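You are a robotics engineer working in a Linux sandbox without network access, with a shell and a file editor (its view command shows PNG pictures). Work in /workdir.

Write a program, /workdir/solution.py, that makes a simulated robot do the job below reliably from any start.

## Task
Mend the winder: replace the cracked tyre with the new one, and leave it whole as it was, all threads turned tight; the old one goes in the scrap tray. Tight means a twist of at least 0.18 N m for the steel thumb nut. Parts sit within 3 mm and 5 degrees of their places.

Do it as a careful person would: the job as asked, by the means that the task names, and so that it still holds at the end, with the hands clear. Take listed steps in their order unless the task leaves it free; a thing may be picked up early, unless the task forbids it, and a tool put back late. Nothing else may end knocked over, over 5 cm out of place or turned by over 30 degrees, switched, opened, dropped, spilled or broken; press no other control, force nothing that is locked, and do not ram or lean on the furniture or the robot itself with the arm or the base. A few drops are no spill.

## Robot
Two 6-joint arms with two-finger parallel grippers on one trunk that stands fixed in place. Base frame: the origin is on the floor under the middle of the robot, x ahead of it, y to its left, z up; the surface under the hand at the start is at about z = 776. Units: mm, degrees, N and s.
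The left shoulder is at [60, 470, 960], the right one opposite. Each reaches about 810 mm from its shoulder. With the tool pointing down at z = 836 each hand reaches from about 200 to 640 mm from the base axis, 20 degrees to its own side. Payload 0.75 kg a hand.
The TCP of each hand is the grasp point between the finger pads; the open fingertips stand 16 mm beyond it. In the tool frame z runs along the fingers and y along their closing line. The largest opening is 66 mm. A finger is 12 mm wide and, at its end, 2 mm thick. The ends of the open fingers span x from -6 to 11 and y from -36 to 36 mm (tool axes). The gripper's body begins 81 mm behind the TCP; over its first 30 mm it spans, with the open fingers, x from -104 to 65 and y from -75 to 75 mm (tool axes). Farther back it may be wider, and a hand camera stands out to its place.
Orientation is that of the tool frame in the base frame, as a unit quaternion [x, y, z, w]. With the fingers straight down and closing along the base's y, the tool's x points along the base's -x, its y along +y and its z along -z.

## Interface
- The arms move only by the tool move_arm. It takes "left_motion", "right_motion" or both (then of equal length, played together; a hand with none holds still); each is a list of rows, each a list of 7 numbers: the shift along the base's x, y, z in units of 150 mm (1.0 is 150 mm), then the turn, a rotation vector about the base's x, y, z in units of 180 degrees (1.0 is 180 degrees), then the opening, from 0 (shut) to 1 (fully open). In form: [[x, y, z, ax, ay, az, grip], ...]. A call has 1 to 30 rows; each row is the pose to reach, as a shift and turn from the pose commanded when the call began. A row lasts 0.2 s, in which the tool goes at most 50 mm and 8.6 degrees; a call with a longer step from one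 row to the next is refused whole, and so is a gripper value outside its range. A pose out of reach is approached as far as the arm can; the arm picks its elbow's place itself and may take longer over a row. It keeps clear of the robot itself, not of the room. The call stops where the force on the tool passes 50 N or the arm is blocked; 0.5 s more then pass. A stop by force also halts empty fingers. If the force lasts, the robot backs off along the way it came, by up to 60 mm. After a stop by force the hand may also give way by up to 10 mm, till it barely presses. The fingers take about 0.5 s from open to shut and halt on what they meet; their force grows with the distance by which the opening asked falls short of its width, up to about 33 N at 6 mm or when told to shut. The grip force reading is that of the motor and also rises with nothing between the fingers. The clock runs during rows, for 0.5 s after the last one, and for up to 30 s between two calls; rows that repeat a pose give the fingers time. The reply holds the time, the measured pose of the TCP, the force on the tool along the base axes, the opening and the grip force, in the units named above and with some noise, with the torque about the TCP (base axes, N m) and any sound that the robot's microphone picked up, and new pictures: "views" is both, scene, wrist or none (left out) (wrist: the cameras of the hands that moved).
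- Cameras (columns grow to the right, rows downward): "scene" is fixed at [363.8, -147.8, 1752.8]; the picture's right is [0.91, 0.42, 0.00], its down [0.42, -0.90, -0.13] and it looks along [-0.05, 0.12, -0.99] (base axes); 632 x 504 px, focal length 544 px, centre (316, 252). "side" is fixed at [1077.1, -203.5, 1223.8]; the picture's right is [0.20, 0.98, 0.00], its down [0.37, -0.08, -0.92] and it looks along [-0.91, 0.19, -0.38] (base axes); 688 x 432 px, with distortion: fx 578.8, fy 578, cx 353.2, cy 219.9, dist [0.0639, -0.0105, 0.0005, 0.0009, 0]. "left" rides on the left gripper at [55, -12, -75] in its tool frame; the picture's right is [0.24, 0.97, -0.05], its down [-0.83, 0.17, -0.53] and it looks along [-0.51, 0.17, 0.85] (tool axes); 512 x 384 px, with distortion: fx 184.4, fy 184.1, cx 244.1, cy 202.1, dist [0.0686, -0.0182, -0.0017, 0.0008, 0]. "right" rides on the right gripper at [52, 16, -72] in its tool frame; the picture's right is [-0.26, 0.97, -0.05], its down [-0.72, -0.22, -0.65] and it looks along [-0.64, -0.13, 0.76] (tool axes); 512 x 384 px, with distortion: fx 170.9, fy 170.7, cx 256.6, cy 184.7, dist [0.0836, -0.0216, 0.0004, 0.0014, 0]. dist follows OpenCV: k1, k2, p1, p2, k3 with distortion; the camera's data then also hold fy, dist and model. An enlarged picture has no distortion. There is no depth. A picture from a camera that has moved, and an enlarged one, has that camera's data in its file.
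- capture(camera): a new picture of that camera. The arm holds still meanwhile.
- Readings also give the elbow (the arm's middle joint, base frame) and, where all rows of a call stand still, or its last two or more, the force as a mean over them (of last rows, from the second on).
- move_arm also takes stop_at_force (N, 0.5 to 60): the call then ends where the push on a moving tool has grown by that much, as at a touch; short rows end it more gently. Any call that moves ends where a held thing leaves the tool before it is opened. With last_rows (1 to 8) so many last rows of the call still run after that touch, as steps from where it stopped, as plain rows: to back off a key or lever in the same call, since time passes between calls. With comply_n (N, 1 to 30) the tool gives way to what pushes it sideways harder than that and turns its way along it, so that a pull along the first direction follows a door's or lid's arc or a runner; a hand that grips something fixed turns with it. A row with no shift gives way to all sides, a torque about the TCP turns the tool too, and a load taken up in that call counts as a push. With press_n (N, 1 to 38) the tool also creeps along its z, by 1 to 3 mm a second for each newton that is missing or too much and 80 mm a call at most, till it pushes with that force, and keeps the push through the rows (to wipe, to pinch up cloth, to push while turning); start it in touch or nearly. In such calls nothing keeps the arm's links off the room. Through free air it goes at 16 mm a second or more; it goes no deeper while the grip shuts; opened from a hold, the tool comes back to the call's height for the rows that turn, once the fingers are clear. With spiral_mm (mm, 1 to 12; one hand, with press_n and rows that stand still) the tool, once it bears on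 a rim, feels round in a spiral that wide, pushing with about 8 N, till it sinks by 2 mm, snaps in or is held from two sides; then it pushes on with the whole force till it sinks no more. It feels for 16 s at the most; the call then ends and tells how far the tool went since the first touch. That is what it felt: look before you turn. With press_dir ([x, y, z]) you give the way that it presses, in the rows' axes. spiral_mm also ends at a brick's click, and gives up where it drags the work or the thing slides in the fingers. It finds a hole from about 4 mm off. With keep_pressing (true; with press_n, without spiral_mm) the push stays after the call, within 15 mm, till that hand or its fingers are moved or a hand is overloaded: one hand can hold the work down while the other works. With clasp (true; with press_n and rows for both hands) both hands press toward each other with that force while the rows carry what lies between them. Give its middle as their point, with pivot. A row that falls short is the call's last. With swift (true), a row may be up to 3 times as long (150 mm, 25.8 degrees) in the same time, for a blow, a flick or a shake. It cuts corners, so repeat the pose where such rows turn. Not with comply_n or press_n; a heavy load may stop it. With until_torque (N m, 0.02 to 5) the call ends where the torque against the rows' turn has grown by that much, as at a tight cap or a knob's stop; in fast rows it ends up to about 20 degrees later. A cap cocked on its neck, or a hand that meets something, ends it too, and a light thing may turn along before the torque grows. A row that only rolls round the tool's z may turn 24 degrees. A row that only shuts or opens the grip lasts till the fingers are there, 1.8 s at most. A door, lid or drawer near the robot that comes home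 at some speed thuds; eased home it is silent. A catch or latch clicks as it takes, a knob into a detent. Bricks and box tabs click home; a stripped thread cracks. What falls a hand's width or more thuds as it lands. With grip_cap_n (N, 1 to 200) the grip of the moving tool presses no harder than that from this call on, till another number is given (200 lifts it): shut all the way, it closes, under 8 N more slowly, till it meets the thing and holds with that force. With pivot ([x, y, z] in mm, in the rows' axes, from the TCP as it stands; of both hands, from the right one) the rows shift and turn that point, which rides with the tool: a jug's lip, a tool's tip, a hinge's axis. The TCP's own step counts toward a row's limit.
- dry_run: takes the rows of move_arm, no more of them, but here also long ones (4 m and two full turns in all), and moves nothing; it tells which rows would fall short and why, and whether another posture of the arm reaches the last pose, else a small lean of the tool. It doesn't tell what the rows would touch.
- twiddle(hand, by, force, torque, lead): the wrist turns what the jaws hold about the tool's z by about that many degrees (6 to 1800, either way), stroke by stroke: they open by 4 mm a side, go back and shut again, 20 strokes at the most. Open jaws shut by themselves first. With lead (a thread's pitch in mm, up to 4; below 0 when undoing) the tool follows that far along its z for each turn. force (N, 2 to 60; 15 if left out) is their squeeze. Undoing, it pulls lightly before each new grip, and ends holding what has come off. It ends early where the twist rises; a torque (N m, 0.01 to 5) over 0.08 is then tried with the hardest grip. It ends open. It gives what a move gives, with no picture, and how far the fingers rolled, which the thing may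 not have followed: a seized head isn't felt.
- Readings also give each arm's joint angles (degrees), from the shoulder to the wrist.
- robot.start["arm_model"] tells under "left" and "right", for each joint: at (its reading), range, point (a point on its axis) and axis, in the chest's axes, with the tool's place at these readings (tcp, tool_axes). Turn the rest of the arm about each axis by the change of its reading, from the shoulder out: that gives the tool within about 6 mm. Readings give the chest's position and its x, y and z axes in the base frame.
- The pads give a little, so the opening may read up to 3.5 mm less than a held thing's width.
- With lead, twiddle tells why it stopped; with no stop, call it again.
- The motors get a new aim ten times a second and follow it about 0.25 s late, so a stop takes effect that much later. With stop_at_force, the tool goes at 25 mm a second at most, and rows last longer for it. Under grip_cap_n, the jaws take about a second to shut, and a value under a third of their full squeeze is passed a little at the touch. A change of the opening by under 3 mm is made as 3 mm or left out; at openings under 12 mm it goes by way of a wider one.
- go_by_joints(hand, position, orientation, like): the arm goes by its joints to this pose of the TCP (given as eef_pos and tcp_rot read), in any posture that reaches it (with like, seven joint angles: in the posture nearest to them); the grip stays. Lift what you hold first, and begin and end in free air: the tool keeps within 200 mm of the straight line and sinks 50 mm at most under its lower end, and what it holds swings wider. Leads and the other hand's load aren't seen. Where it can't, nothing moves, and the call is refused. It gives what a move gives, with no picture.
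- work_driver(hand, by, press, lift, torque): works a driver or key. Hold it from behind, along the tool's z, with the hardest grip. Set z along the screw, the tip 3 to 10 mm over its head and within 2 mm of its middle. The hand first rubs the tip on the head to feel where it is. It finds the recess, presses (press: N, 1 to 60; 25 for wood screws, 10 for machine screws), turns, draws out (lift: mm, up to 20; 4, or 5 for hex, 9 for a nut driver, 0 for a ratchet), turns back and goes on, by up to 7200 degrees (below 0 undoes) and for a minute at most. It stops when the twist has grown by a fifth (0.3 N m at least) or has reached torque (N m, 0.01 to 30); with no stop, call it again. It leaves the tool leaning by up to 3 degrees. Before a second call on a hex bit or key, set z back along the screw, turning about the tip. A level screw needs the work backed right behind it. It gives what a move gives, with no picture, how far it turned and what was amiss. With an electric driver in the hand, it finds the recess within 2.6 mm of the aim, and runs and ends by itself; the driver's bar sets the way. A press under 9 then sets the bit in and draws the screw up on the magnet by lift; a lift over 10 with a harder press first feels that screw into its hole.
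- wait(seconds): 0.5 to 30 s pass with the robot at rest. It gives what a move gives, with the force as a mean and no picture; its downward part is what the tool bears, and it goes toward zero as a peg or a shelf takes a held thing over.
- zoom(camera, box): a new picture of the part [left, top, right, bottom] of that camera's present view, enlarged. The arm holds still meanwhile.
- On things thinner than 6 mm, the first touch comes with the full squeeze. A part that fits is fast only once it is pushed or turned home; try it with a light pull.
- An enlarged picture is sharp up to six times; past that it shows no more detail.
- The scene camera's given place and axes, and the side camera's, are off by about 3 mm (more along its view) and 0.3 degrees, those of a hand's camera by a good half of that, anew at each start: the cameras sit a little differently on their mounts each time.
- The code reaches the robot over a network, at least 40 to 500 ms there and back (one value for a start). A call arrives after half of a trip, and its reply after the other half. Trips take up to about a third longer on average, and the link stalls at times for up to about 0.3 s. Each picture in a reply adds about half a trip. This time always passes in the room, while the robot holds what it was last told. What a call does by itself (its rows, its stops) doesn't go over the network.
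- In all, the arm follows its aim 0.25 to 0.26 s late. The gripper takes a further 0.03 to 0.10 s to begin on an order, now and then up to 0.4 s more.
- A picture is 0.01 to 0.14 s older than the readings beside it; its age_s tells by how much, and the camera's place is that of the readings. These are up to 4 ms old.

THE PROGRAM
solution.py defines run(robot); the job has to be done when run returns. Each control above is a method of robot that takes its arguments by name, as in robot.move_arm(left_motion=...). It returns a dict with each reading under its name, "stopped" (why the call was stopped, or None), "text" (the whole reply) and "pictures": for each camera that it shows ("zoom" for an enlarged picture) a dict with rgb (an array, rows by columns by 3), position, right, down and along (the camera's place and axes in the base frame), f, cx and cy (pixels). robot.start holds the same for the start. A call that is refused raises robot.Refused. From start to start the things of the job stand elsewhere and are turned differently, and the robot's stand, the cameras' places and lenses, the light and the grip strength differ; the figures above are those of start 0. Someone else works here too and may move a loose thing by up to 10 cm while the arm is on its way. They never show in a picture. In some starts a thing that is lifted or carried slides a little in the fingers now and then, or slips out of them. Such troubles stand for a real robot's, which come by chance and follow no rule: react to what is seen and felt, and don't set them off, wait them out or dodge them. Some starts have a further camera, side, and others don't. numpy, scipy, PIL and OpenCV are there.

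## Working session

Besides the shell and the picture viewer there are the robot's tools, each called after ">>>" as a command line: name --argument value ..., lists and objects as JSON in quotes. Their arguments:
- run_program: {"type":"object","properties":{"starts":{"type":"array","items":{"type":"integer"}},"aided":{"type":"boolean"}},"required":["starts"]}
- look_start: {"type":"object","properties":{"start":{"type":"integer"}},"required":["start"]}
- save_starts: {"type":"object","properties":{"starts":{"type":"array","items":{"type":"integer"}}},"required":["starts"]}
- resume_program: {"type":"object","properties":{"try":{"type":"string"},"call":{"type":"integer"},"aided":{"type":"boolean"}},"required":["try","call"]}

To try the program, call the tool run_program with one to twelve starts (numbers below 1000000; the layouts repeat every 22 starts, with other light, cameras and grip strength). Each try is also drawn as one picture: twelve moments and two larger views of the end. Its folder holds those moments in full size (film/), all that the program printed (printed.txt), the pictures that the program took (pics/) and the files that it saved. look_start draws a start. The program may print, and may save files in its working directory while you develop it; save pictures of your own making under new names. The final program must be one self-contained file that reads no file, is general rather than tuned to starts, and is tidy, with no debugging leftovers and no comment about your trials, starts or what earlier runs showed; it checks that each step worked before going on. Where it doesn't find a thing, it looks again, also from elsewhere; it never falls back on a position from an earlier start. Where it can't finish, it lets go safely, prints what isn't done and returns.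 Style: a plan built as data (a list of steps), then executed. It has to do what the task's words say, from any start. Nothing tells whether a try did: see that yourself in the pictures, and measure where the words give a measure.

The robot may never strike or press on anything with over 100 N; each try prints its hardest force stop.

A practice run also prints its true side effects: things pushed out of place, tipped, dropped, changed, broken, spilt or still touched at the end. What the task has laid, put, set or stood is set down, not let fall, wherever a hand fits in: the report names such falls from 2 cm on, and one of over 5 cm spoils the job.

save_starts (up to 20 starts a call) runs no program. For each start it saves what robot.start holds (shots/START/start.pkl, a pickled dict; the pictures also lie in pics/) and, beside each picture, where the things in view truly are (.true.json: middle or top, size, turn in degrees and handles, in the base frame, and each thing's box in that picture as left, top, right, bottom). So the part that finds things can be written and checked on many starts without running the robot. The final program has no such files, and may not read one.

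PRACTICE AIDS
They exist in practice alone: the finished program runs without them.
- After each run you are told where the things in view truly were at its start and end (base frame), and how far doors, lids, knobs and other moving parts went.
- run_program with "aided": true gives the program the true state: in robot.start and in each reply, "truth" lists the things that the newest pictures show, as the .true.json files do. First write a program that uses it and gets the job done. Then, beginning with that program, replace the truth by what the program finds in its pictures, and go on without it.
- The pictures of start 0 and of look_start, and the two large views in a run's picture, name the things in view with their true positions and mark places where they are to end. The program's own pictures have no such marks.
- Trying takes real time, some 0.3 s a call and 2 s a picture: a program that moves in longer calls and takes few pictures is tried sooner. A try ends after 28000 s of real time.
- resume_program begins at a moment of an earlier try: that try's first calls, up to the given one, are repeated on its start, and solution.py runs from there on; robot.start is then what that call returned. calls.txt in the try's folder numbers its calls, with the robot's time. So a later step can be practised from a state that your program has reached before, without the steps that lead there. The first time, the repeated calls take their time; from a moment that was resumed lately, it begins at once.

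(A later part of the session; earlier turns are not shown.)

```bash
cd /workdir && cat src/40_bench.py
```

```text
# ---------------------------------------------------------------- knowing where things are

class Bench:
    """The winder, the tray and the parts, as the cameras last showed them."""

    def __init__(self, robot):
        self.robot = robot
        self.arms = [Arm(robot, side) for side in ("left", "right")]
        self.main = None                    # the arm that is nearer to the spindle
        self.fixed = {name: View(picture) for name, picture in robot.start["pictures"].items()
                      if name in ("scene", "side")}
        self.parts = {part.name: part for part in parts_list()}
        self.nut = self.parts["thumb nut"]
        self.body = winder_body() + spindle_shape()
        self.table, self.size, self.eye_height = TABLE_GUESS, 1.0, None
        self.winder = self.tray = None
        self.lost = True                    # the winder has to be looked for
        self.bare = None                    # rows of x, y and the room round that place

    def on_spindle(self, level):
        return raised(self.winder, level * self.size)

    def place_of(self, part):
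        return part.pose if part.level is None else self.on_spindle(part.level)

    def level_of(self, T):
        return (T[2, 3] - self.table) / self.size

    def off_spindle(self, T):
        return norm((T - self.winder)[:2, 3])

    def stack(self):
        return [part for part in self.parts.values() if part.level is not None]

    def winder_shape(self):
        return self.body + [part.cover(part.level) for part in self.stack()]

    def match(self, view, solids, T, freedom, search, tries=2):
        found = fit(view, solids, sized(T, self.size), (*freedom, 0), search, tries)
        return found._replace(pose=sized(found.pose, 1 / self.size))

    # Getting about

    def aloft(self, T, height=ALOFT):
        return raised(T, self.table + height - T[2, 3])

    def is_aloft(self, arm):
        return arm.tool[2, 3] > self.table + ALOFT - 8

    def rise(self, arm):
        if not self.is_aloft(arm):
            arm.travel(self.aloft(arm.tool), step=8)

    def park(self, *arms):
        for arm in arms or self.arms:
            if not arm.parked:
                self.rise(arm)
                arm.travel(arm.over(pose(arm.chain.shoulder * (1, 1.1, 1) + (240, 0, 40)), pose(R=DOWN)))
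                arm.parked = True

    def go_above(self, arm, T, height=ALOFT):
        self.park(*(other for other in self.arms if other is not arm))
        self.rise(arm)
        arm.travel(self.aloft(T, height))

    def look(self, camera, point=None, radius=None):
        return View(photograph(self.robot, camera, self.fixed[camera], point, radius))

    def look_past_load(self, arm, margin=5.0):
        view = arm.look()
        if arm.load:
            view.screens.append((arm.load.cover(margin=margin), sized(arm.load_pose, self.size)))
        return view

    def outlooks(self):
        """Ways of looking over the table: the fixed cameras, then the free hands from several places."""
        self.park()
        for camera in sorted(self.fixed):
            yield partial(self.look, camera)
        for arm in self.arms:
            for x, y in () if arm.load else ((420, 90), (460, 280), (330, 330)):
                place = pose((x, np.copysign(y, arm.chain.shoulder[1]), 0))
                self.go_above(arm, arm.over(place, pose(R=DOWN)), 190)
                yield arm.look

    # The winder

    def find_winder(self):
        for look in self.outlooks():
            guesses = [raised(guess, -16) for guess in Chart(look(), self.table + 16).winder_guesses()]
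            view = look((guesses[0] + guesses[1])[:3, 3] / 2 + 20 * UP, 125)
            found = max((fit(view, self.winder_shape(), sized(guess, self.size), (8, 8, 0, 0.5, 0.5, 6, 4), 10)
                         for guess in guesses), key=lambda f: f.support)
            if found.support > SURE:
                if not any(arm.calibrated for arm in self.arms):
                    self.size, self.eye_height = norm(found.pose[:3, 0]), view.eye[2] - self.table
                self.winder = pose((*found.pose[:2, 3], self.table), turn(UP, heading(found.pose[:, 0])))
                self.main = min(self.arms, key=lambda arm: arm.radius(self.winder[:3, 3]))
                self.lost = False
                return
        raise Setback("the winder is not to be seen")

    def sight(self, arm, search=0.0):
        """Fit the winder in the hand's view. That gives its place, and the tool's true tilt and height."""
        view, freedom = self.look_past_load(arm, 0), (20, 20, 20, 8, 8, 8)
        fits = [self.match(view, self.winder_shape(), self.winder, freedom, search or 6, 3 if search else 1)]
        if fits[0].support < SURE + 0.1:
            guesses = [raised(guess, -16) for guess in Chart(view, self.table + 16).winder_guesses()]
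            fits += [self.match(view, self.winder_shape(), guess, freedom, 30, 3) for guess in [fits[0].pose] + guesses]
        found = max(fits, key=lambda f: f.support)
        if found.support < SURE - 0.06 or angle(found.pose[:3, 2], UP) > 12:
            self.lost = True
            raise Setback("the winder is not where it was")
        tool, relative = arm.tool, inv(arm.tool) @ found.pose
        tool = pose(tool[:3, 3], swing(found.pose[:3, 2], UP) @ tool[:3, :3])
        arm.learn(raised(tool, self.table - (tool @ relative)[2, 3]))
        self.winder = arm.tool @ relative

    def visit(self, arm, hold, roll):
        """Go over the spindle, wherever it has got to."""
        for _ in range(3):
            expected = self.winder
            self.go_above(arm, arm.over(expected, hold, roll))
            self.sight(arm, search=15)
            if self.off_spindle(expected) < 15:
                return
        raise Setback("the winder doesn't stay put")

    def calibrate(self, arm):
        """Before an arm's first job: set its camera by the fingertips and its readings by the winder."""
        if arm.calibrated:
            return
        self.go_above(arm, arm.over(self.winder, pose(R=DOWN)), ALOFT + 36)
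        arm.calibrate_camera()
        self.sight(arm, search=30)
        if not any(other.calibrated for other in self.arms):
            self.size *= 1 + arm.error[2] / self.eye_height
            self.table -= arm.error[2]
            self.winder[2, 3], arm.error[2] = self.table, 0.0
        if arm is self.main:
            self.find_wrist_axis(arm)
        arm.calibrated = True

    def find_wrist_axis(self, arm):
        """Shift the camera's place until the stud seems to stand still while the wrist rolls."""
        arm.travel(self.aloft(arm.over(self.winder, pose(R=DOWN))), step=8)
        rows, seen = [], []
        for roll in (120, 0, -120):
            arm.roll_to(roll)
            self.sight(arm, search=10)
            rows.append(np.hstack([np.eye(2), -arm.tool[:2, :2]]))
            seen.append(self.winder[:2, 3])
        x, y = np.linalg.lstsq(np.vstack(rows), np.concatenate(seen), rcond=None)[0][2:]
        ray = (0, 0, self.level_of(arm.tool) - STUD_TOP) - arm.mount[:3, 3]
        arm.mount = pose((x, y, ray[2] * (ray[:2] @ (x, y)) / (ray[:2] @ ray[:2]))) @ arm.mount

    # The tray and free places

    def spot_tray(self, view):
        found = Chart(view, self.table + 16).tray()
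        self.tray = None if found is None else raised(found, -12)
        return found is not None

    def find_tray(self):
        if not any(self.spot_tray(look()) for look in self.outlooks()):
            raise Setback("the scrap tray is not to be seen")

    def find_bare_places(self):
        """Chart the bare places on the table that the main arm reaches with ease."""
        for look in self.outlooks():
            chart = Chart(look(), self.table)
            room = chart.room(self.winder[:3, 3])
            usable = (room > 32) & (np.abs(self.main.radius(chart.points) - 430) < 150)
            if usable.sum() > 200:
                self.bare = np.c_[chart.points[usable, :2], room[usable]]
                return
        raise Setback("there is no bare place on the table")

    def free_place(self, arm):
        """The best place for this arm to lay a part on: roomy, near the winder and within reach."""
        if self.bare is None:
            self.find_bare_places()
        points, room = self.bare[:, :2], self.bare[:, 2]
        for part in self.parts.values():
            if part.pose is not None:
                room = np.minimum(room, norm(points - part.pose[:2, 3], axis=1) - part.radius)
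        strain = sum(np.maximum(user.radius(points) - 535, 0) for user in (arm, self.main))
        strain += 2 * np.maximum(TRUNK_CLEAR + 70 - points[:, 0], 0)
        appeal = np.minimum(room, 55) - 0.12 * norm(points - self.winder[:2, 3], axis=1) - 0.3 * strain
        best = np.argmax(appeal - 1000 * (room < 30))
        if room[best] < 30:
            self.bare = None
            raise Setback("there is no free place on the table")
        return pose((*points[best], self.table))

    # The parts

    def at_rest(self, eye, point, part, R):
        """The pose of a part that is turned so and seen towards this point: on the winder or on the table."""
        plate, motor = self.body[:2]
        top = max([37.5] + [other.level + other.height for other in self.stack()])
        floors = [(top, -18, 18)] + [(block.high[2], block.low[:2], block.high[:2]) for block in (motor, plate)]
        for level, low, high in floors + [(3, -np.inf, np.inf)]:
            z = self.table + (level + part.rise(R)) * self.size
            middle = eye + (point - eye) * (eye[2] - z) / (eye[2] - point[2])
            local = apply(inv(sized(self.winder, self.size)), middle)[:2]
            if np.all((low < local) & (local < high)):
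                return part.centred(middle, R)

    def recognise(self, view, part, guess, search):
        """The part's fit in this view, whichever way it lies near the guess, or None. Lying flat is likelier."""
        def odds(found):
            return merit(found) * (1.15 if abs(found.pose[2, 2]) > 0.996 else 1)

        guesses = [guess] + [part.centred(apply(guess, part.middle), R) for R in part.ways_to_lie()]
        freedom = (10, 10, 10, 12, 12, 0)
        fits = sorted((self.match(view, part.shape, T, freedom, search, 1) for T in guesses), key=odds)
        best = max(fits + [self.match(view, part.shape, found.pose, freedom, 5) for found in fits[-4:]], key=odds)
        if part.reversible and best.pose[2, 2] < 0:
            best = best._replace(pose=part.centred(apply(best.pose, part.middle), best.pose[:3, :3] @ DOWN))
        return best if best.weakest > SURE / 2 and best.weakest + best.support / 2 > SURE else None

    def is_double(self, view, part, T):
        """Whether this view shows another round thing of the part's size at this pose."""
        point = apply(T, part.middle)
        rounds = [(other.radius, apply(self.place_of(other), other.middle)) for other in self.parts.values()
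                  if self.place_of(other) is not None]
        rounds += [(drum.radius, apply(sized(self.winder, self.size), (*drum.at, drum.top)))
                   for drum in self.body if isinstance(drum, Drum) and (drum.at.any() or not self.stack())]
        return any(norm(view.project(point) - view.project(middle)) < 0.7 * radius * view.pixels_per_mm(middle)
                   for radius, middle in rounds if abs(radius - part.radius) < 2)

    def seek(self, look, part):
        """Look for a part in all that one camera shows."""
        view, height, radius = look(), self.table + part.height, part.radius * self.size
        chart = Chart(view, height)
        points = chart.rounds(radius, part.tint, 3)
        for earlier in self.fixed.values():
            if norm(earlier.eye - view.eye) < 1:
                points += chart.news(Chart(earlier, height), radius, part.tint, 8)
        fits = []
        for point in points:
            guess = self.at_rest(view.eye, point, part, np.eye(3))
            if self.is_double(view, part, guess) or any(found.weakest > SURE - 0.1 for found in fits):
                continue
            found = self.recognise(look(apply(guess, part.middle), 55), part, guess, 15)
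            if found and not self.is_double(view, part, found.pose):
                fits.append(found)
        if fits:
            best = max(fits, key=merit).pose
            part.pose = self.at_rest(view.eye, apply(best, part.middle), part, best[:3, :3])
        return bool(fits)

    def find(self, part):
        part.pose = None
        if not any(self.seek(look, part) for look in self.outlooks()):
            raise Setback(f"the {part.name} is not to be seen")

    def locate(self, arm, part, search):
        """Measure a part's pose with the hand that hovers over it."""
        expected = apply(self.place_of(part), part.middle)
        at_spindle = self.off_spindle(pose(expected)) < 40
        if at_spindle:
            self.sight(arm, search)
        if part.level is None:
            view = arm.look(expected, part.radius + 15 + search)
            view.screens += [(solid, sized(self.winder, self.size)) for solid in self.winder_shape() if at_spindle]
            found = self.recognise(view, part, part.pose, search)
            sound = found and self.level_of(found.pose @ pose(part.middle)) > part.rise(found.pose) - 8
            part.pose = found.pose if sound else None
        place = self.place_of(part)
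        if place is None or norm((apply(place, part.middle) - expected)[:2]) > search + 8:
            raise Setback(f"the {part.name} is not where it was")

    def gauge(self, arm, part, play):
        """The fit of the topmost part on the spindle, which has this much play there."""
        guess = self.place_of(part)
        stud = can(3, 0, max(STUD_TOP - part.level, 1))
        view = arm.look(apply(guess, part.middle), part.radius + 18)
        return self.match(view, part.shape + [stud], guess, (play, play, 5, 3 * play, 3 * play, 0), 4, 1)

    def inspect_load(self, arm):
        """Measure how the part sits in the fingers now. Returns its pose."""
        part, guess = arm.load, arm.load_pose
        guess = guess @ pose(R=turn(UP, heading(arm.hold[:, 1]) - 90))
        view = arm.look(apply(guess, part.middle), part.radius + 18)
        found = self.match(view, part.shape, guess, (4, 1, 4, 2, 6, 0), 6)
        if found.support > SURE - 0.1:
            arm.hold = inv(found.pose) @ arm.tool
        return arm.load_pose

    def load_level(self, arm):
        self.sight(arm)
        return self.level_of(self.inspect_load(arm))
```

```bash
cd /workdir && sed -n 1,420p src/50_job.py
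```

```text
# ---------------------------------------------------------------- choosing grasps

Grasp = namedtuple("Grasp", "arm roll lean")


def lean_of(hold):
    return np.degrees(np.arctan2(-hold[2, 0], -hold[2, 2]))


def tilt_left(hold):
    """How far a part that is held so stays tilted when the hand leans as far as it may to right it."""
    return lean_of(hold) - np.clip(lean_of(hold), LEANS[0] - 2, LEANS[-1] + 2)


def eased(part, hold):
    """The tool's pose over the place where it lays a part down, as near upright as the hold allows."""
    R = turn(hold[:3, 1], tilt_left(hold))
    return part.centred(part.rise(R) * UP, R) @ hold


class Planner(Bench):
    """Chooses which arm takes a part, and how. Leaning the hand lengthens its reach and rights tilted parts."""

    def opening_for(self, part):
        return 2 * part.radius * self.size + 13

    def obstacles(self, part):
        """Points on the winder, on the tray's rim and on the parts other than this one."""
        points = np.vstack([solid.edges[::2, 0] for solid in self.body] + [(*SPOOL, 65), (-78.6, -27, 40)])
        groups = [apply(sized(self.winder, self.size), points)]
        groups += [apply(sized(self.place_of(other), self.size), other.shape[0].edges[::3, 0])
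                   for other in self.parts.values() if other is not part and self.place_of(other) is not None]
        if self.tray is not None:
            rim = circle(80)[:, :2]
            rim = rim / np.abs(rim).max(1, keepdims=True) * (TRAY_HALF - 5)
            groups.append(apply(self.tray, np.c_[rim, np.full(len(rim), 20)]))
        return np.vstack(groups)

    def judge(self, part, more_obstacles=()):
        """A function that tells how awkward a pose of the tool is for an arm that handles this part."""
        hand = hand_shape(2 * part.radius * self.size, self.opening_for(part))
        obstacles = np.vstack([self.obstacles(part), *more_obstacles])
        beyond_stack = obstacles[norm(obstacles[:, :2] - self.winder[:2, 3], axis=1) > STACK_RADIUS * self.size]

        def awkwardness(arm, T):
            spare = arm.chain.spare_reach(T)
            if spare < -10:
                return HOPELESS - spare
            twist, bend, roll = arm.chain.wrist_angles(T)
            if twist > 70 or not 18 < bend < 118 or roll > 163:
                return HOPELESS
            points = apply(inv(T), beyond_stack if self.off_spindle(T @ TIPS) < 7 else obstacles)
            gaps = np.array([hull.distance(points) for hull in hand])
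            cramp = np.sum((1 - gaps / (6, 6, 14, 14)).clip(0) ** 2 + (2 - gaps).clip(0, 5))
            cramp += (max(TRUNK_CLEAR - apply(T, [(0, 0, -60), (0, 0, -150)])[:, 0].min(), 0) / 14) ** 2
            return 40 * cramp + 12 * (max(30 - spare, 0) / 20) ** 2 + 40 * max(7 - spare, 0) + roll / 45

        return awkwardness

    def grasp_pose(self, part, grasp, offset=None):
        """The tool's pose for gripping a part across its rim, where it lies now."""
        place = self.place_of(part)
        middle, axis = apply(place, part.middle), place[:3, 2]
        R = turn(UP, grasp.arm.bearing(middle) + grasp.roll) @ turn(LEFT, -grasp.lean) @ DOWN
        R = swing(R[:, 1], R[:, 1] - axis * (axis @ R[:, 1])) @ R
        if offset is None:
            offset = ON_AXIS if part is self.nut and axis @ R[:, 2] < -0.99 else PAD_MIDDLE
        depth = min(part.thickness / 2 - 1, (part.rise(place) - 1.4 - 6 * abs(R[2, 0])) / -R[2, 2])
        return pose(middle, R) @ pose((-offset, 0, depth - FINGERTIP))

    def best_roll(self, arm, place, hold, awkwardness):
        """How awkward this hold is at this place at best, and the roll for that."""
        return min((awkwardness(arm, arm.over(place, hold, roll)), roll) for roll in ROLLS)

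    def best_grasp(self, part, destination, arms, awkwardness):
        """The grasp that suits both the part's place and its destination, and leaves it most nearly upright."""
        @lru_cache(maxsize=None)
        def delivery(arm, lean):
            hold = pose(part.middle, turn(LEFT, -lean) @ DOWN) @ pose((-PAD_MIDDLE, 0, 2 - FINGERTIP))
            trouble = self.best_roll(arm, destination, eased(part, hold), awkwardness)[0]
            if tilt_left(hold) or part is self.nut and (lean or arm is not self.main):
                trouble = DETOUR
            return min(trouble, DETOUR) + abs(tilt_left(hold)) + abs(lean) / 3

        def effort(grasp):
            T = self.grasp_pose(part, grasp)
            lean = 4 * round(lean_of(inv(self.place_of(part)) @ T) / 4)
            return awkwardness(grasp.arm, T) + 60 * abs(T[2, 1]) + 900 * T[2, 1] ** 2 + delivery(grasp.arm, lean)

        for grasp in sorted(itertools.starmap(Grasp, itertools.product(arms, ROLLS, LEANS)), key=effort)[::5]:
            if effort(grasp) < HOPELESS / 2 and grasp.arm.clears_trunk(self.grasp_pose(part, grasp)):
                return grasp
        if part.level is None:
            part.pose = None
        raise Setback(f"no hand gets at the {part.name}")


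# ---------------------------------------------------------------- handling parts

class Handler(Planner):
    """Picks parts up and puts them down."""

    def grip(self, arm, part):
        """Shut the fingers on a part. If they meet something wider under it, try a little higher."""
        for _ in range(3):
            arm.set_grip(0)
            excess = arm.width + 1 - 2 * part.radius * self.size
            if abs(excess) < 3.5:
                return
            arm.set_grip(self.opening_for(part))
            if excess < 0:
                break
            arm.creep(raised(arm.tool, 1.2), 6)
        raise Setback(f"the fingers missed the {part.name}")

    def release(self, arm, part):
        if arm.load:
            part.pose, arm.load = arm.load_pose, None
        arm.bear(0)
        arm.set_grip(self.opening_for(part))

    def board_beside(self, arm, part):
        """Points on the spare tyre's board, if the part lies against it rather than flat on it."""
        if part.level is not None:
            return []
        board, radius = Chart(arm.look(), self.table + 8).wood(), part.radius * self.size
        near = board[np.abs(norm(board[:, :2] - part.pose[:2, 3], axis=1) - radius - 17) < 13]
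        if len(near) < 200:
            return []
        beyond_edge = np.max(ConvexHull(near[:, :2]).equations @ (*part.pose[:2, 3], 1))
        return [] if beyond_edge < radius - 6 and abs(part.pose[2, 2]) > 0.995 else near

    def pick_up(self, part, destination):
        """Get a part into the hand that can best take it to the destination. Returns that arm."""
        for arm in self.arms:
            if arm.load is part:
                return arm
        if self.place_of(part) is None:
            self.find(part)
        grasp = self.best_grasp(part, destination, self.arms, self.judge(part))
        arm = grasp.arm
        self.calibrate(arm)
        self.rise(arm)
        arm.opening = self.opening_for(part)
        self.go_above(arm, self.grasp_pose(part, grasp))
        self.locate(arm, part, 22)
        grasp = self.best_grasp(part, destination, [arm], self.judge(part, self.board_beside(arm, part)))
        clear = part.rise(self.place_of(part)) + 10
        arm.travel(self.aloft(self.grasp_pose(part, grasp)))
        arm.travel(raised(self.grasp_pose(part, grasp), clear + 6), step=8)
        self.locate(arm, part, 8)
        arm.settle(raised(self.grasp_pose(part, grasp), clear), 1.0, 3.0)
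        self.locate(arm, part, 8)
        arm.travel(raised(self.grasp_pose(part, grasp), 2), step=4)
        arm.settle(self.grasp_pose(part, grasp))
        self.grip(arm, part)
        if not self.lift(arm, part):
            raise Setback(f"the {part.name} doesn't come off the spindle")
        return arm

    def lift(self, arm, part):
        """Lift the gripped part. Returns False if it stays fast on the spindle."""
        arm.load, arm.hold = part, inv(self.place_of(part)) @ arm.tool
        part.pose = part.level = None
        return self.draw_off(arm)

    def draw_off(self, arm):
        """Take the load off the spindle if it is on it. If a light pull doesn't free it, let go and return False."""
        part, place = arm.load, arm.load_pose
        level = self.level_of(place)
        if self.off_spindle(place) > part.radius or level > part.entry + 1:
            return True
        for height in (3.5, 4.5):
            before = level
            if not self.lost:
                arm.creep(raised(arm.tool, height), 6)
                level = self.load_level(arm)
            if level < before + height / 2 and level < part.entry + 1:
                arm.bear(3)
                self.release(arm, part)
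                part.pose, part.level = None, self.level_of(place)
                return False
        arm.creep(raised(arm.tool, max(part.entry + 3 - level, 0)), 12, steer=30)
        return True

    def rise(self, arm):
        part = arm.load
        if not part and arm.opening == 0:
            self.release(arm, self.nut)
        if part and not self.draw_off(arm):
            raise Setback(f"the {part.name} is fast on the spindle")
        super().rise(arm)

    def bring(self, arm, place):
        """Carry the load over a place. Returns the roll that suits that place."""
        hold = eased(arm.load, arm.hold)
        roll = self.best_roll(arm, place, hold, self.judge(arm.load))[1]
        self.go_above(arm, arm.over(place, hold, roll))
        return roll

    def set_down(self, arm, place, roll):
        """Lower the load till the surface bears it, let go, and see how it lies."""
        part = arm.load
        arm.travel(arm.over(raised(place, 28), eased(part, arm.hold), roll), step=10)
        self.inspect_load(arm)
        goal = arm.over(place, eased(part, arm.hold), roll)
        arm.travel(raised(goal, 9), step=5)
        if arm.creep(raised(goal, -12), 2) < 1:
            self.bare = self.tray = None
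            raise Setback(f"nothing bears the {part.name} there")
        self.release(arm, part)
        arm.travel(raised(arm.tool, 40), step=5)
        self.locate(arm, part, 22 if tilt_left(arm.hold) else 8)

    def put_by(self, arm):
        """Lay the load on a free place of the table. No place is tried twice."""
        part, place = arm.load, self.free_place(arm)
        self.bare[norm(self.bare[:, :2] - place[:2, 3], axis=1) < 20, 2] = 0
        roll = self.bring(arm, place)
        chart = Chart(self.look_past_load(arm), self.table)
        if np.sum(norm(chart.points[chart.clutter()] - place[:3, 3], axis=1) < part.radius + 8) > 40:
            self.bare = None
            raise Setback("something has been put on the free place")
        self.set_down(arm, place, roll)

    def fetch(self, part, destination):
        """Pick a part up, and lay it by for a better grasp till it can be delivered. Returns arm and roll."""
        for _ in range(5):
            arm = self.pick_up(part, destination)
            trouble, roll = self.best_roll(arm, destination, arm.hold, self.judge(part))
            askew = part is self.nut and (arm is not self.main or abs(lean_of(arm.hold)) > 5)
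            if trouble < DETOUR and not tilt_left(arm.hold) and not askew:
                return arm, roll
            self.put_by(arm)
        raise Setback(f"no grasp of the {part.name} will do")

    def lay_aside(self, part):
        self.put_by(self.pick_up(part, self.free_place(self.main)))

    def in_tray(self, part):
        return np.all(np.abs(apply(inv(self.tray), part.pose[:3, 3])) < (*(TRAY_HALF - 16), 25))

    def scrap(self, part):
        if self.tray is None:
            self.find_tray()
        arm, expected = self.fetch(part, self.tray)[0], self.tray
        self.bring(arm, expected)
        if not self.spot_tray(self.look_past_load(arm)) or norm((self.tray - expected)[:2, 3]) > 25:
            self.tray = None
            raise Setback("the scrap tray is not where it was")
        self.set_down(arm, self.tray, self.bring(arm, self.tray))
        if not self.in_tray(part):
            raise Setback(f"the {part.name} is not inside the tray")

    def offer(self, arm, roll):
        """Line the load up with the spindle and lower it over its guide, feeling about if it catches."""
        part = arm.load
        self.visit(arm, arm.hold, roll)
        self.inspect_load(arm)
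        for level in sorted({STUD_TOP + 8, part.entry + 8}, reverse=True):
            goal = arm.over(self.on_spindle(level), arm.hold, roll)
            arm.travel(goal, step=5)
            arm.settle(goal, 1.5, 3.0)
            self.sight(arm)
        for aside in np.vstack([np.zeros((2, 3)), circle(5)]):
            for height, across in ((3, 0.8), (2.5, 0.4)):
                self.load_level(arm)
                arm.settle(arm.over(pose(aside) @ self.on_spindle(part.entry + height), arm.hold, roll), across)
            arm.creep(arm.over(pose(aside) @ self.on_spindle(part.seat - 4), arm.hold, roll), 3)
            level = self.load_level(arm)
            if level < part.entry - 1.8 and self.off_spindle(arm.load_pose) < 5:
                return level
            arm.creep(raised(arm.tool, part.entry + 5 - level), 10)
        self.put_by(arm)
        raise Setback(f"the {part.name} doesn't go on")

    def mount(self, part):
        """Put a tyre or the disc on the spindle, and see that it sits there."""
        arm, roll = self.fetch(part, self.on_spindle(part.seat))
        level = self.offer(arm, roll)
        if level > part.seat + 1:
            arm.creep(raised(arm.tool, part.seat - level - 2), 16)
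        self.release(arm, part)
        arm.travel(raised(arm.tool, part.height + 6), step=4)
        part.pose, part.level = None, part.seat
        self.sight(arm)
        found = self.gauge(arm, part, 1.0)
        if (found.support < SURE - 0.1 or self.level_of(found.pose) > part.seat + 1.8
                or self.off_spindle(found.pose) > 2.2 or angle(found.pose[:3, 2], UP) > 4):
            part.level = None
            raise Setback(f"the {part.name} doesn't sit right")


# ---------------------------------------------------------------- the repair

class Mender(Handler):
    """Works the thumb nut, always bearing down on it so that the light winder stays put.

    A nut that runs freely is spun in long strokes on the wrist's axis. There it is near the edge
    of the pads, so a tight nut is wrung in short strokes from their middle instead.
    """
    SPIN, WRING = 160, 40                   # half the length of a stroke
    SPIN_PRESS = 4.0

    def __init__(self, robot):
        super().__init__(robot)
        self.drift = np.zeros(3)            # how far the strokes have walked the winder from its place
        self.home = None
        self.wring_press = 6.5              # more if the winder turns along

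    def survey(self):
        self.park()
        self.fixed = {camera: self.look(camera) for camera in self.fixed}
        self.find_winder()
        self.find_tray()
        self.find(self.parts["new tyre"])
        self.find_bare_places()

    def gauge_nut(self, arm):
        """Measure the nut's level on the stud. From close by the view may mislead, so it counts only from aloft."""
        found = self.gauge(arm, self.nut, 0.25)
        if found.support < SURE - 0.12:
            if self.is_aloft(arm):
                self.nut.level = None
            self.rise(arm)
            raise Setback("the thumb nut is not seen on the stud")
        self.nut.pose, self.nut.level = None, max(self.level_of(found.pose), self.nut.seat)

    def reach_nut(self):
        """Bring the main arm's open fingers down round the nut, unless they are there. Returns that arm."""
        arm = self.main
        if norm((arm.tool - self.place_of(self.nut))[:3, 3]) > 25:
            self.calibrate(arm)
            arm.opening = self.opening_for(self.nut)
            self.visit(arm, pose(R=DOWN), 0)
            self.home = self.winder[:3, 3] - self.drift
            self.gauge_nut(arm)
            goal = self.grasp_pose(self.nut, Grasp(arm, 0, 0))
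            arm.settle(raised(goal, 16), 1.5, 3.0)
            arm.travel(raised(goal, 2), step=4)
        return arm

    def take_nut(self, arm, roll, offset, press):
        """With the open fingers round the nut, roll to the start of a stroke, grip and bear down."""
        if arm.opening < self.opening_for(self.nut):
            self.release(arm, self.nut)
        arm.roll_to(roll)
        self.sight(arm)
        self.drift = self.winder[:3, 3] - self.home
        self.gauge_nut(arm)
        arm.settle(self.grasp_pose(self.nut, Grasp(arm, roll, 0), offset), 0.6, 1.3)
        self.grip(arm, self.nut)
        arm.bear(press)

    def loosen(self):
        arm = self.reach_nut()
        arm.tare(-1)
        for _ in range(8):
            self.take_nut(arm, -self.WRING, PAD_MIDDLE, self.wring_press)
            twists = [arm.wring(-self.WRING / 2) for _ in range(4)]
            self.release(arm, self.nut)
            if np.mean(twists[1:]) < TIGHT / 2:
                return
        raise Setback("the thumb nut doesn't come loose")

    def unscrew(self):
        """Turn the nut off the stud, trying it with a light pull once it may be free. It ends in the hand."""
        nut, arm = self.nut, self.main
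        self.loosen()
        for _ in range(20):
            self.take_nut(arm, -self.SPIN, ON_AXIS, self.SPIN_PRESS)
            nut.level -= PITCH * arm.roll(-2 * self.SPIN) / 360
            if nut.level < nut.seat + 3:
                self.release(arm, nut)
            else:
                arm.bear(0)
                if self.lift(arm, nut):
                    return
        raise Setback("the thumb nut doesn't come off")

    def take_nut_off(self):
        if self.nut.level is not None:
            self.unscrew()
        self.lay_aside(self.nut)

    def start_thread(self):
        """Set the nut on the stud and give it its first turn."""
        arm = self.fetch(self.nut, self.on_spindle(self.nut.seat))[0]
        self.offer(arm, self.SPIN)
        arm.bear(self.SPIN_PRESS)
        turned = arm.roll(2 * self.SPIN, step=12, until_torque=0.15)
        if arm.reply["stopped"]:
            arm.roll(-turned)
            raise Setback("the thumb nut binds")
        level = self.load_level(arm)
        if level > self.nut.entry - 1.8:
            raise Setback("the thread didn't take")
        self.release(arm, self.nut)
        self.nut.pose, self.nut.level = None, level

    def screw_on(self):
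        """Spin the nut down till it begins to bear on the disc."""
        nut = self.nut
        if nut.level is None:
            self.start_thread()
        arm = self.reach_nut()
        for _ in range(14):
            self.take_nut(arm, self.SPIN, ON_AXIS, self.SPIN_PRESS)
            near = nut.level < nut.seat + 2
            nut.level -= PITCH * arm.roll(2 * self.SPIN, step=11 if near else 22, until_torque=0.09) / 360
            seated = near and arm.reply["stopped"]
            self.release(arm, nut)
            if seated:
                return
        if not near:
            self.unscrew()
            raise Setback("the thumb nut doesn't run down")
```

```bash
cd /workdir && sed -n 420,520p src/50_job.py; cat src/00_head.py src/28_chart.py
```

```text
    def slide_back(self):
        """If the strokes have walked the winder far, slide it back by the nut."""
        for _ in range(3):
            if norm(self.drift) > 18 and self.nut.level is not None:
                arm = self.reach_nut()
                self.take_nut(arm, 90, PAD_MIDDLE, 0)
                arm.travel(pose(-self.drift) @ arm.tool, step=3)
                self.release(arm, self.nut)
                self.sight(arm, search=15)
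                self.drift = self.winder[:3, 3] - self.home

    def tighten(self):
        """Wring the nut in small steps till its twist is well beyond tight; single readings are noisy.

        The margin shrinks from stroke to stroke, for the pads may slip or the winder turn along before that.
        """
        if self.nut.level is None:
            self.screw_on()
        arm, held = self.reach_nut(), 0.0
        arm.tare(1)
        for margin in 1.2 + 0.6 * 0.65 ** np.arange(8):
            self.take_nut(arm, self.WRING, PAD_MIDDLE, self.wring_press)
            twists, before = [], self.winder[:3, 0]
            while held < margin * TIGHT and len(twists) < 2 * self.WRING / 5:
                twists.append(arm.wring(5))
                held = max(held, sum(twists[-4:]) / 4)
                self.sight(arm)
                if angle(before, self.winder[:3, 0]) > 5:
                    margin, self.wring_press = min(margin, 1.4), min(self.wring_press + 4, 20)
                    break
            self.release(arm, self.nut)
            if held >= margin * TIGHT:
                print(f"The thumb nut holds {held:.2f} N m.")
                return
        raise Setback("the thumb nut doesn't get tight")

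    def review(self):
        """See that the nut is down on the stack and that the cracked tyre still lies in the tray."""
        if self.nut.level is None:
            self.tighten()
        self.visit(self.main, pose(R=DOWN), 0)
        self.gauge_nut(self.main)
        if abs(self.nut.level - self.nut.seat) > 2:
            raise Setback("the thumb nut stands proud")
        cracked = self.parts["cracked tyre"]
        self.find_tray()
        self.find(cracked)
        if not self.in_tray(cracked):
            self.scrap(cracked)

    def withdraw(self):
        """Lay down what the hands hold, and take them clear."""
        for arm in self.arms:
            if arm.load:
                self.put_by(arm)
        self.park()


# ---------------------------------------------------------------- the plan

Step = namedtuple("Step", "what action parts")

PLAN = [
    Step("find the winder, the tray and the new tyre", Mender.survey, []),
    Step("unscrew the thumb nut and lay it aside", Mender.take_nut_off, []),
    Step("lay the clamp disc aside", Mender.lay_aside, ["clamp disc"]),
    Step("put the cracked tyre in the scrap tray", Mender.scrap, ["cracked tyre"]),
    Step("fit the new tyre", Mender.mount, ["new tyre"]),
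    Step("put the clamp disc back", Mender.mount, ["clamp disc"]),
    Step("screw the thumb nut on", Mender.screw_on, []),
    Step("keep the winder in its place", Mender.slide_back, []),
    Step("tighten the thumb nut", Mender.tighten, []),
    Step("look the work over", Mender.review, []),
    Step("take the hands clear", Mender.withdraw, []),
]
ATTEMPTS = 10


def carry_out(mender, step):
    """Try a step a few times over. Returns whether it has worked."""
    for attempt in range(ATTEMPTS):
        try:
            if attempt and mender.lost:
                mender.find_winder()
            step.action(mender, *(mender.parts[name] for name in step.parts))
            return True
        except (Setback, mender.robot.Refused) as setback:
            print(f"{step.what}: {setback}")
    return False


def run(robot):
    mender = Mender(robot)
    for number, step in enumerate(PLAN):
        if not carry_out(mender, step):
            carry_out(mender, PLAN[-1])
            print("Not done: " + "; ".join(rest.what for rest in PLAN[number:-1] or [step]))
            return
    print("The winder is mended.")
"""Mend the bobbin winder: swap its cracked tyre for the new one and tighten the thumb nut again.

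Things are found by fitting their outlines to pictures. The winder doubles as the hands' spirit
level: each sight of it corrects the tilt and height that an arm's motors report.
Units are mm, degrees, N and N m; poses are 4 x 4 matrices in the base frame.
"""
import itertools
from collections import namedtuple
from functools import lru_cache, partial

import cv2
import numpy as np
from numpy.linalg import inv, norm
from scipy import ndimage
from scipy.spatial import ConvexHull
from scipy.spatial.transform import Rotation

UP = np.array([0.0, 0.0, 1.0])
LEFT = np.array([0.0, 1.0, 0.0])
DOWN = np.diag([-1.0, 1.0, -1.0])

# Pictures
OPPONENT = np.array([[1 / 3, 1, 1], [1 / 3, 0, -1], [1 / 3, -1, 0]], np.float32)
ANY, BLUE, RED, BLACK = (0, 0, 0), (0, 1, 0), (0, 0, -1), (1, 0, 0)
EDGE_SLOPE = 0.012
NARROW = (5, 4, 3, 2, 2, 1.5)
WIDE = (14, 11, 9, 7) + NARROW
SURE = 0.55                 # share of an outline that must lie on edges

# Hand
FINGERTIP = 16.0
PAD_MIDDLE = 3.5            # the pads' middle lies this far off the wrist's axis
ON_AXIS = 1.0               # the least offset at which they still hold a part
WIDE_OPEN = 66.0
LEANS = range(-36, 45, 4)   # at these the hand's body stays clear of the table
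ROLLS = range(-160, 161, 8)
TRUNK_CLEAR = 262.0         # with its axis beyond this x, the hand's body is clear of the robot's trunk
DETOUR = 150.0              # awkwardness at which a part is rather laid by and taken anew
HOPELESS = 1600.0
FRICTION_DOWN = 6.0         # what the joints' friction adds to the force reading
FRICTION_UP = 9.0

# Work
TABLE_GUESS = 776.0
ALOFT = 104.0               # height of the TCP over the table at which a load clears the winder
TRAY_HALF = np.array([65.0, 56.0])
SPOOL = (-82.4, 21.1)
STACK_RADIUS = 23.5         # the parts on the spindle lie within it, the motor's pin just beyond
HUB_TOP = 46.0
STUD_TOP = 64.8
PITCH = 0.8
TIGHT = 0.18

Fit = namedtuple("Fit", "pose support weakest length")


class Setback(Exception):
    """A step went wrong in a way that another attempt may put right."""


# ---------------------------------------------------------------- the table seen from above

class Chart:
    """A view redrawn from straight above at one height. Its colours are relative to the table's."""
    CELL = 2.0

    def __init__(self, view, height):
        x, y = np.meshgrid(np.arange(180, 760, self.CELL), np.arange(-560, 560, self.CELL), indexing="ij")
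        self.points = np.dstack([x, y, np.full(x.shape, height)])
        self.seen = view.shows(self.points.reshape(-1, 3)).reshape(x.shape)
        colour = log_colour(view.sample(view.project(self.points)))
        middle = self.seen & (np.abs(x - 490) < 140) & (np.abs(y) < 330)
        samples = colour[middle if middle.sum() > 500 else np.ones_like(middle)]
        self.table = np.median(samples[samples[:, 0] > np.median(samples[:, 0]) - 0.15], axis=0)
        self.colour = colour - self.table

    def stencil(self, radius):
        """Cell offsets in mm, as complex numbers, for a kernel of this radius."""
        span = np.arange(-int(radius / self.CELL), int(radius / self.CELL) + 1) * self.CELL
        return span[:, None] + 1j * span

    def peaks(self, score, count):
        top = (score == ndimage.maximum_filter(score, 11)) & (score > 0) & self.seen
        return list(self.points[top][np.argsort(-score[top])[:count]])

    def oblong(self, shade, half):
        """The pose of the oblong of this half size that the shaded cells fill best, and how well they do."""
        weights, fits = ((np.clip(shade, 0, 1) - 0.5) * self.seen).astype(np.float32), []
        for yaw in range(0, 180, 4):
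            cells = self.stencil(norm(half) + 14) * np.exp(-1j * np.radians(yaw))
            beyond = np.maximum(np.abs(cells.real) - half[0], np.abs(cells.imag) - half[1])
            inner, border = np.clip(-beyond / 8, 0, 1), np.clip(beyond / 8, 0, 1) * (beyond < 14)
            kernel = inner / inner.sum() - border / border.sum()
            scores = cv2.filter2D(weights, -1, kernel)
            fits.append((scores.max(), yaw, scores.argmax(), kernel))
        score, yaw, cell, kernel = max(fits)
        in_view = cv2.filter2D(self.seen / 2, -1, np.abs(kernel)).flat[cell]
        return pose(self.points.reshape(-1, 3)[cell], turn(UP, yaw)), score / max(in_view, 0.25)

    def winder_guesses(self):
        """The two poses of the winder that suit the best blue oblong of its size."""
        plate = winder_body()[0]
        blue = -(self.colour[..., 1] + self.colour[..., 2] + 0.1) / 0.25
        place = self.oblong(blue, (plate.high - plate.low)[:2] / 2)[0]
        return [place @ pose(R=turn(UP, more)) @ pose(-(plate.high + plate.low) / 2) for more in (0, 180)]

    def tray(self):
        """The pose of the red tray, or None."""
        place, score = self.oblong((self.colour[..., 2] - 0.26) / 0.2, TRAY_HALF)
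        return place if score > 0.7 else None

    def rounds(self, radius, tint, count):
        """The likeliest places of a round thing of this radius and colour."""
        cells = self.stencil(radius + 5)
        rim = np.exp(-0.5 * ((np.abs(cells) - radius) / 1.8) ** 2)
        wanted = rim / rim.sum() * np.exp(2j * np.angle(cells))
        across, slant = cv2.split(edge_directions(self.colour, 0.04) * self.seen[..., None])
        roundness = cv2.filter2D(slant, -1, wanted.imag) - cv2.filter2D(across, -1, wanted.real)
        face = (np.abs(cells) > 0.6 * radius) & (np.abs(cells) < 0.92 * radius)
        return self.peaks(roundness * likeness(cv2.filter2D(self.colour, -1, face / face.sum()), tint), count)

    def news(self, earlier, radius, tint, count):
        """The likeliest places of a thing of this radius and colour that an earlier chart doesn't show."""
        bounds = [limit(earlier.colour, (3, 3, 1)) for limit in (ndimage.minimum_filter, ndimage.maximum_filter)]
        change = norm((self.colour - np.clip(self.colour, *bounds)) / (0.15, 0.15, 0.1), axis=2)
        score = np.minimum(change, 1) ** 2 * (0.3 + likeness(self.colour, tint)) * self.seen
        return self.peaks(cv2.GaussianBlur(score, (0, 0), 0.55 * radius / self.CELL) - 0.08, count)

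    def clutter(self):
        """The cells whose colour isn't the table's."""
        return self.seen & np.any(np.abs(cv2.blur(self.colour, (3, 3))) > (0.6, 0.13, 0.09), axis=2)

    def room(self, near):
        """Each cell's distance from clutter and from the edges of the table that bears the given point."""
        def distances(free):
            return ndimage.distance_transform_edt(np.pad(free, 1))[1:-1, 1:-1] * self.CELL

        edges = norm(edge_directions(cv2.GaussianBlur(self.colour, (0, 0), 1.2), 0.035), axis=2)
        bare = self.seen & ~self.clutter()
        patches = ndimage.label(distances(bare & (edges < 0.5)) > 10)[0]
        offset = self.points - near
        behind = (norm(offset, axis=2) < 180) & (offset[..., 0] > 0.3 * np.abs(offset[..., 1]))
        cells = np.argwhere(np.isin(patches, patches[behind & (patches > 0)]) | behind)
        top = cv2.fillConvexPoly(np.zeros(bare.shape, np.uint8), cv2.convexHull(cells[:, ::-1]), 1)
        return distances(bare & (edges < 0.8) & (top > 0))

    def wood(self):
        """The places that have the colour of the spare tyre's board."""
        return self.points[self.seen & (self.colour[..., 1] > 0.16) & (self.colour[..., 0] > -0.55)]


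def likeness(colour, tint):
    return np.exp(-0.5 * (((colour - tint) / (0.5, 0.3, 0.2)) ** 2).sum(-1))
```

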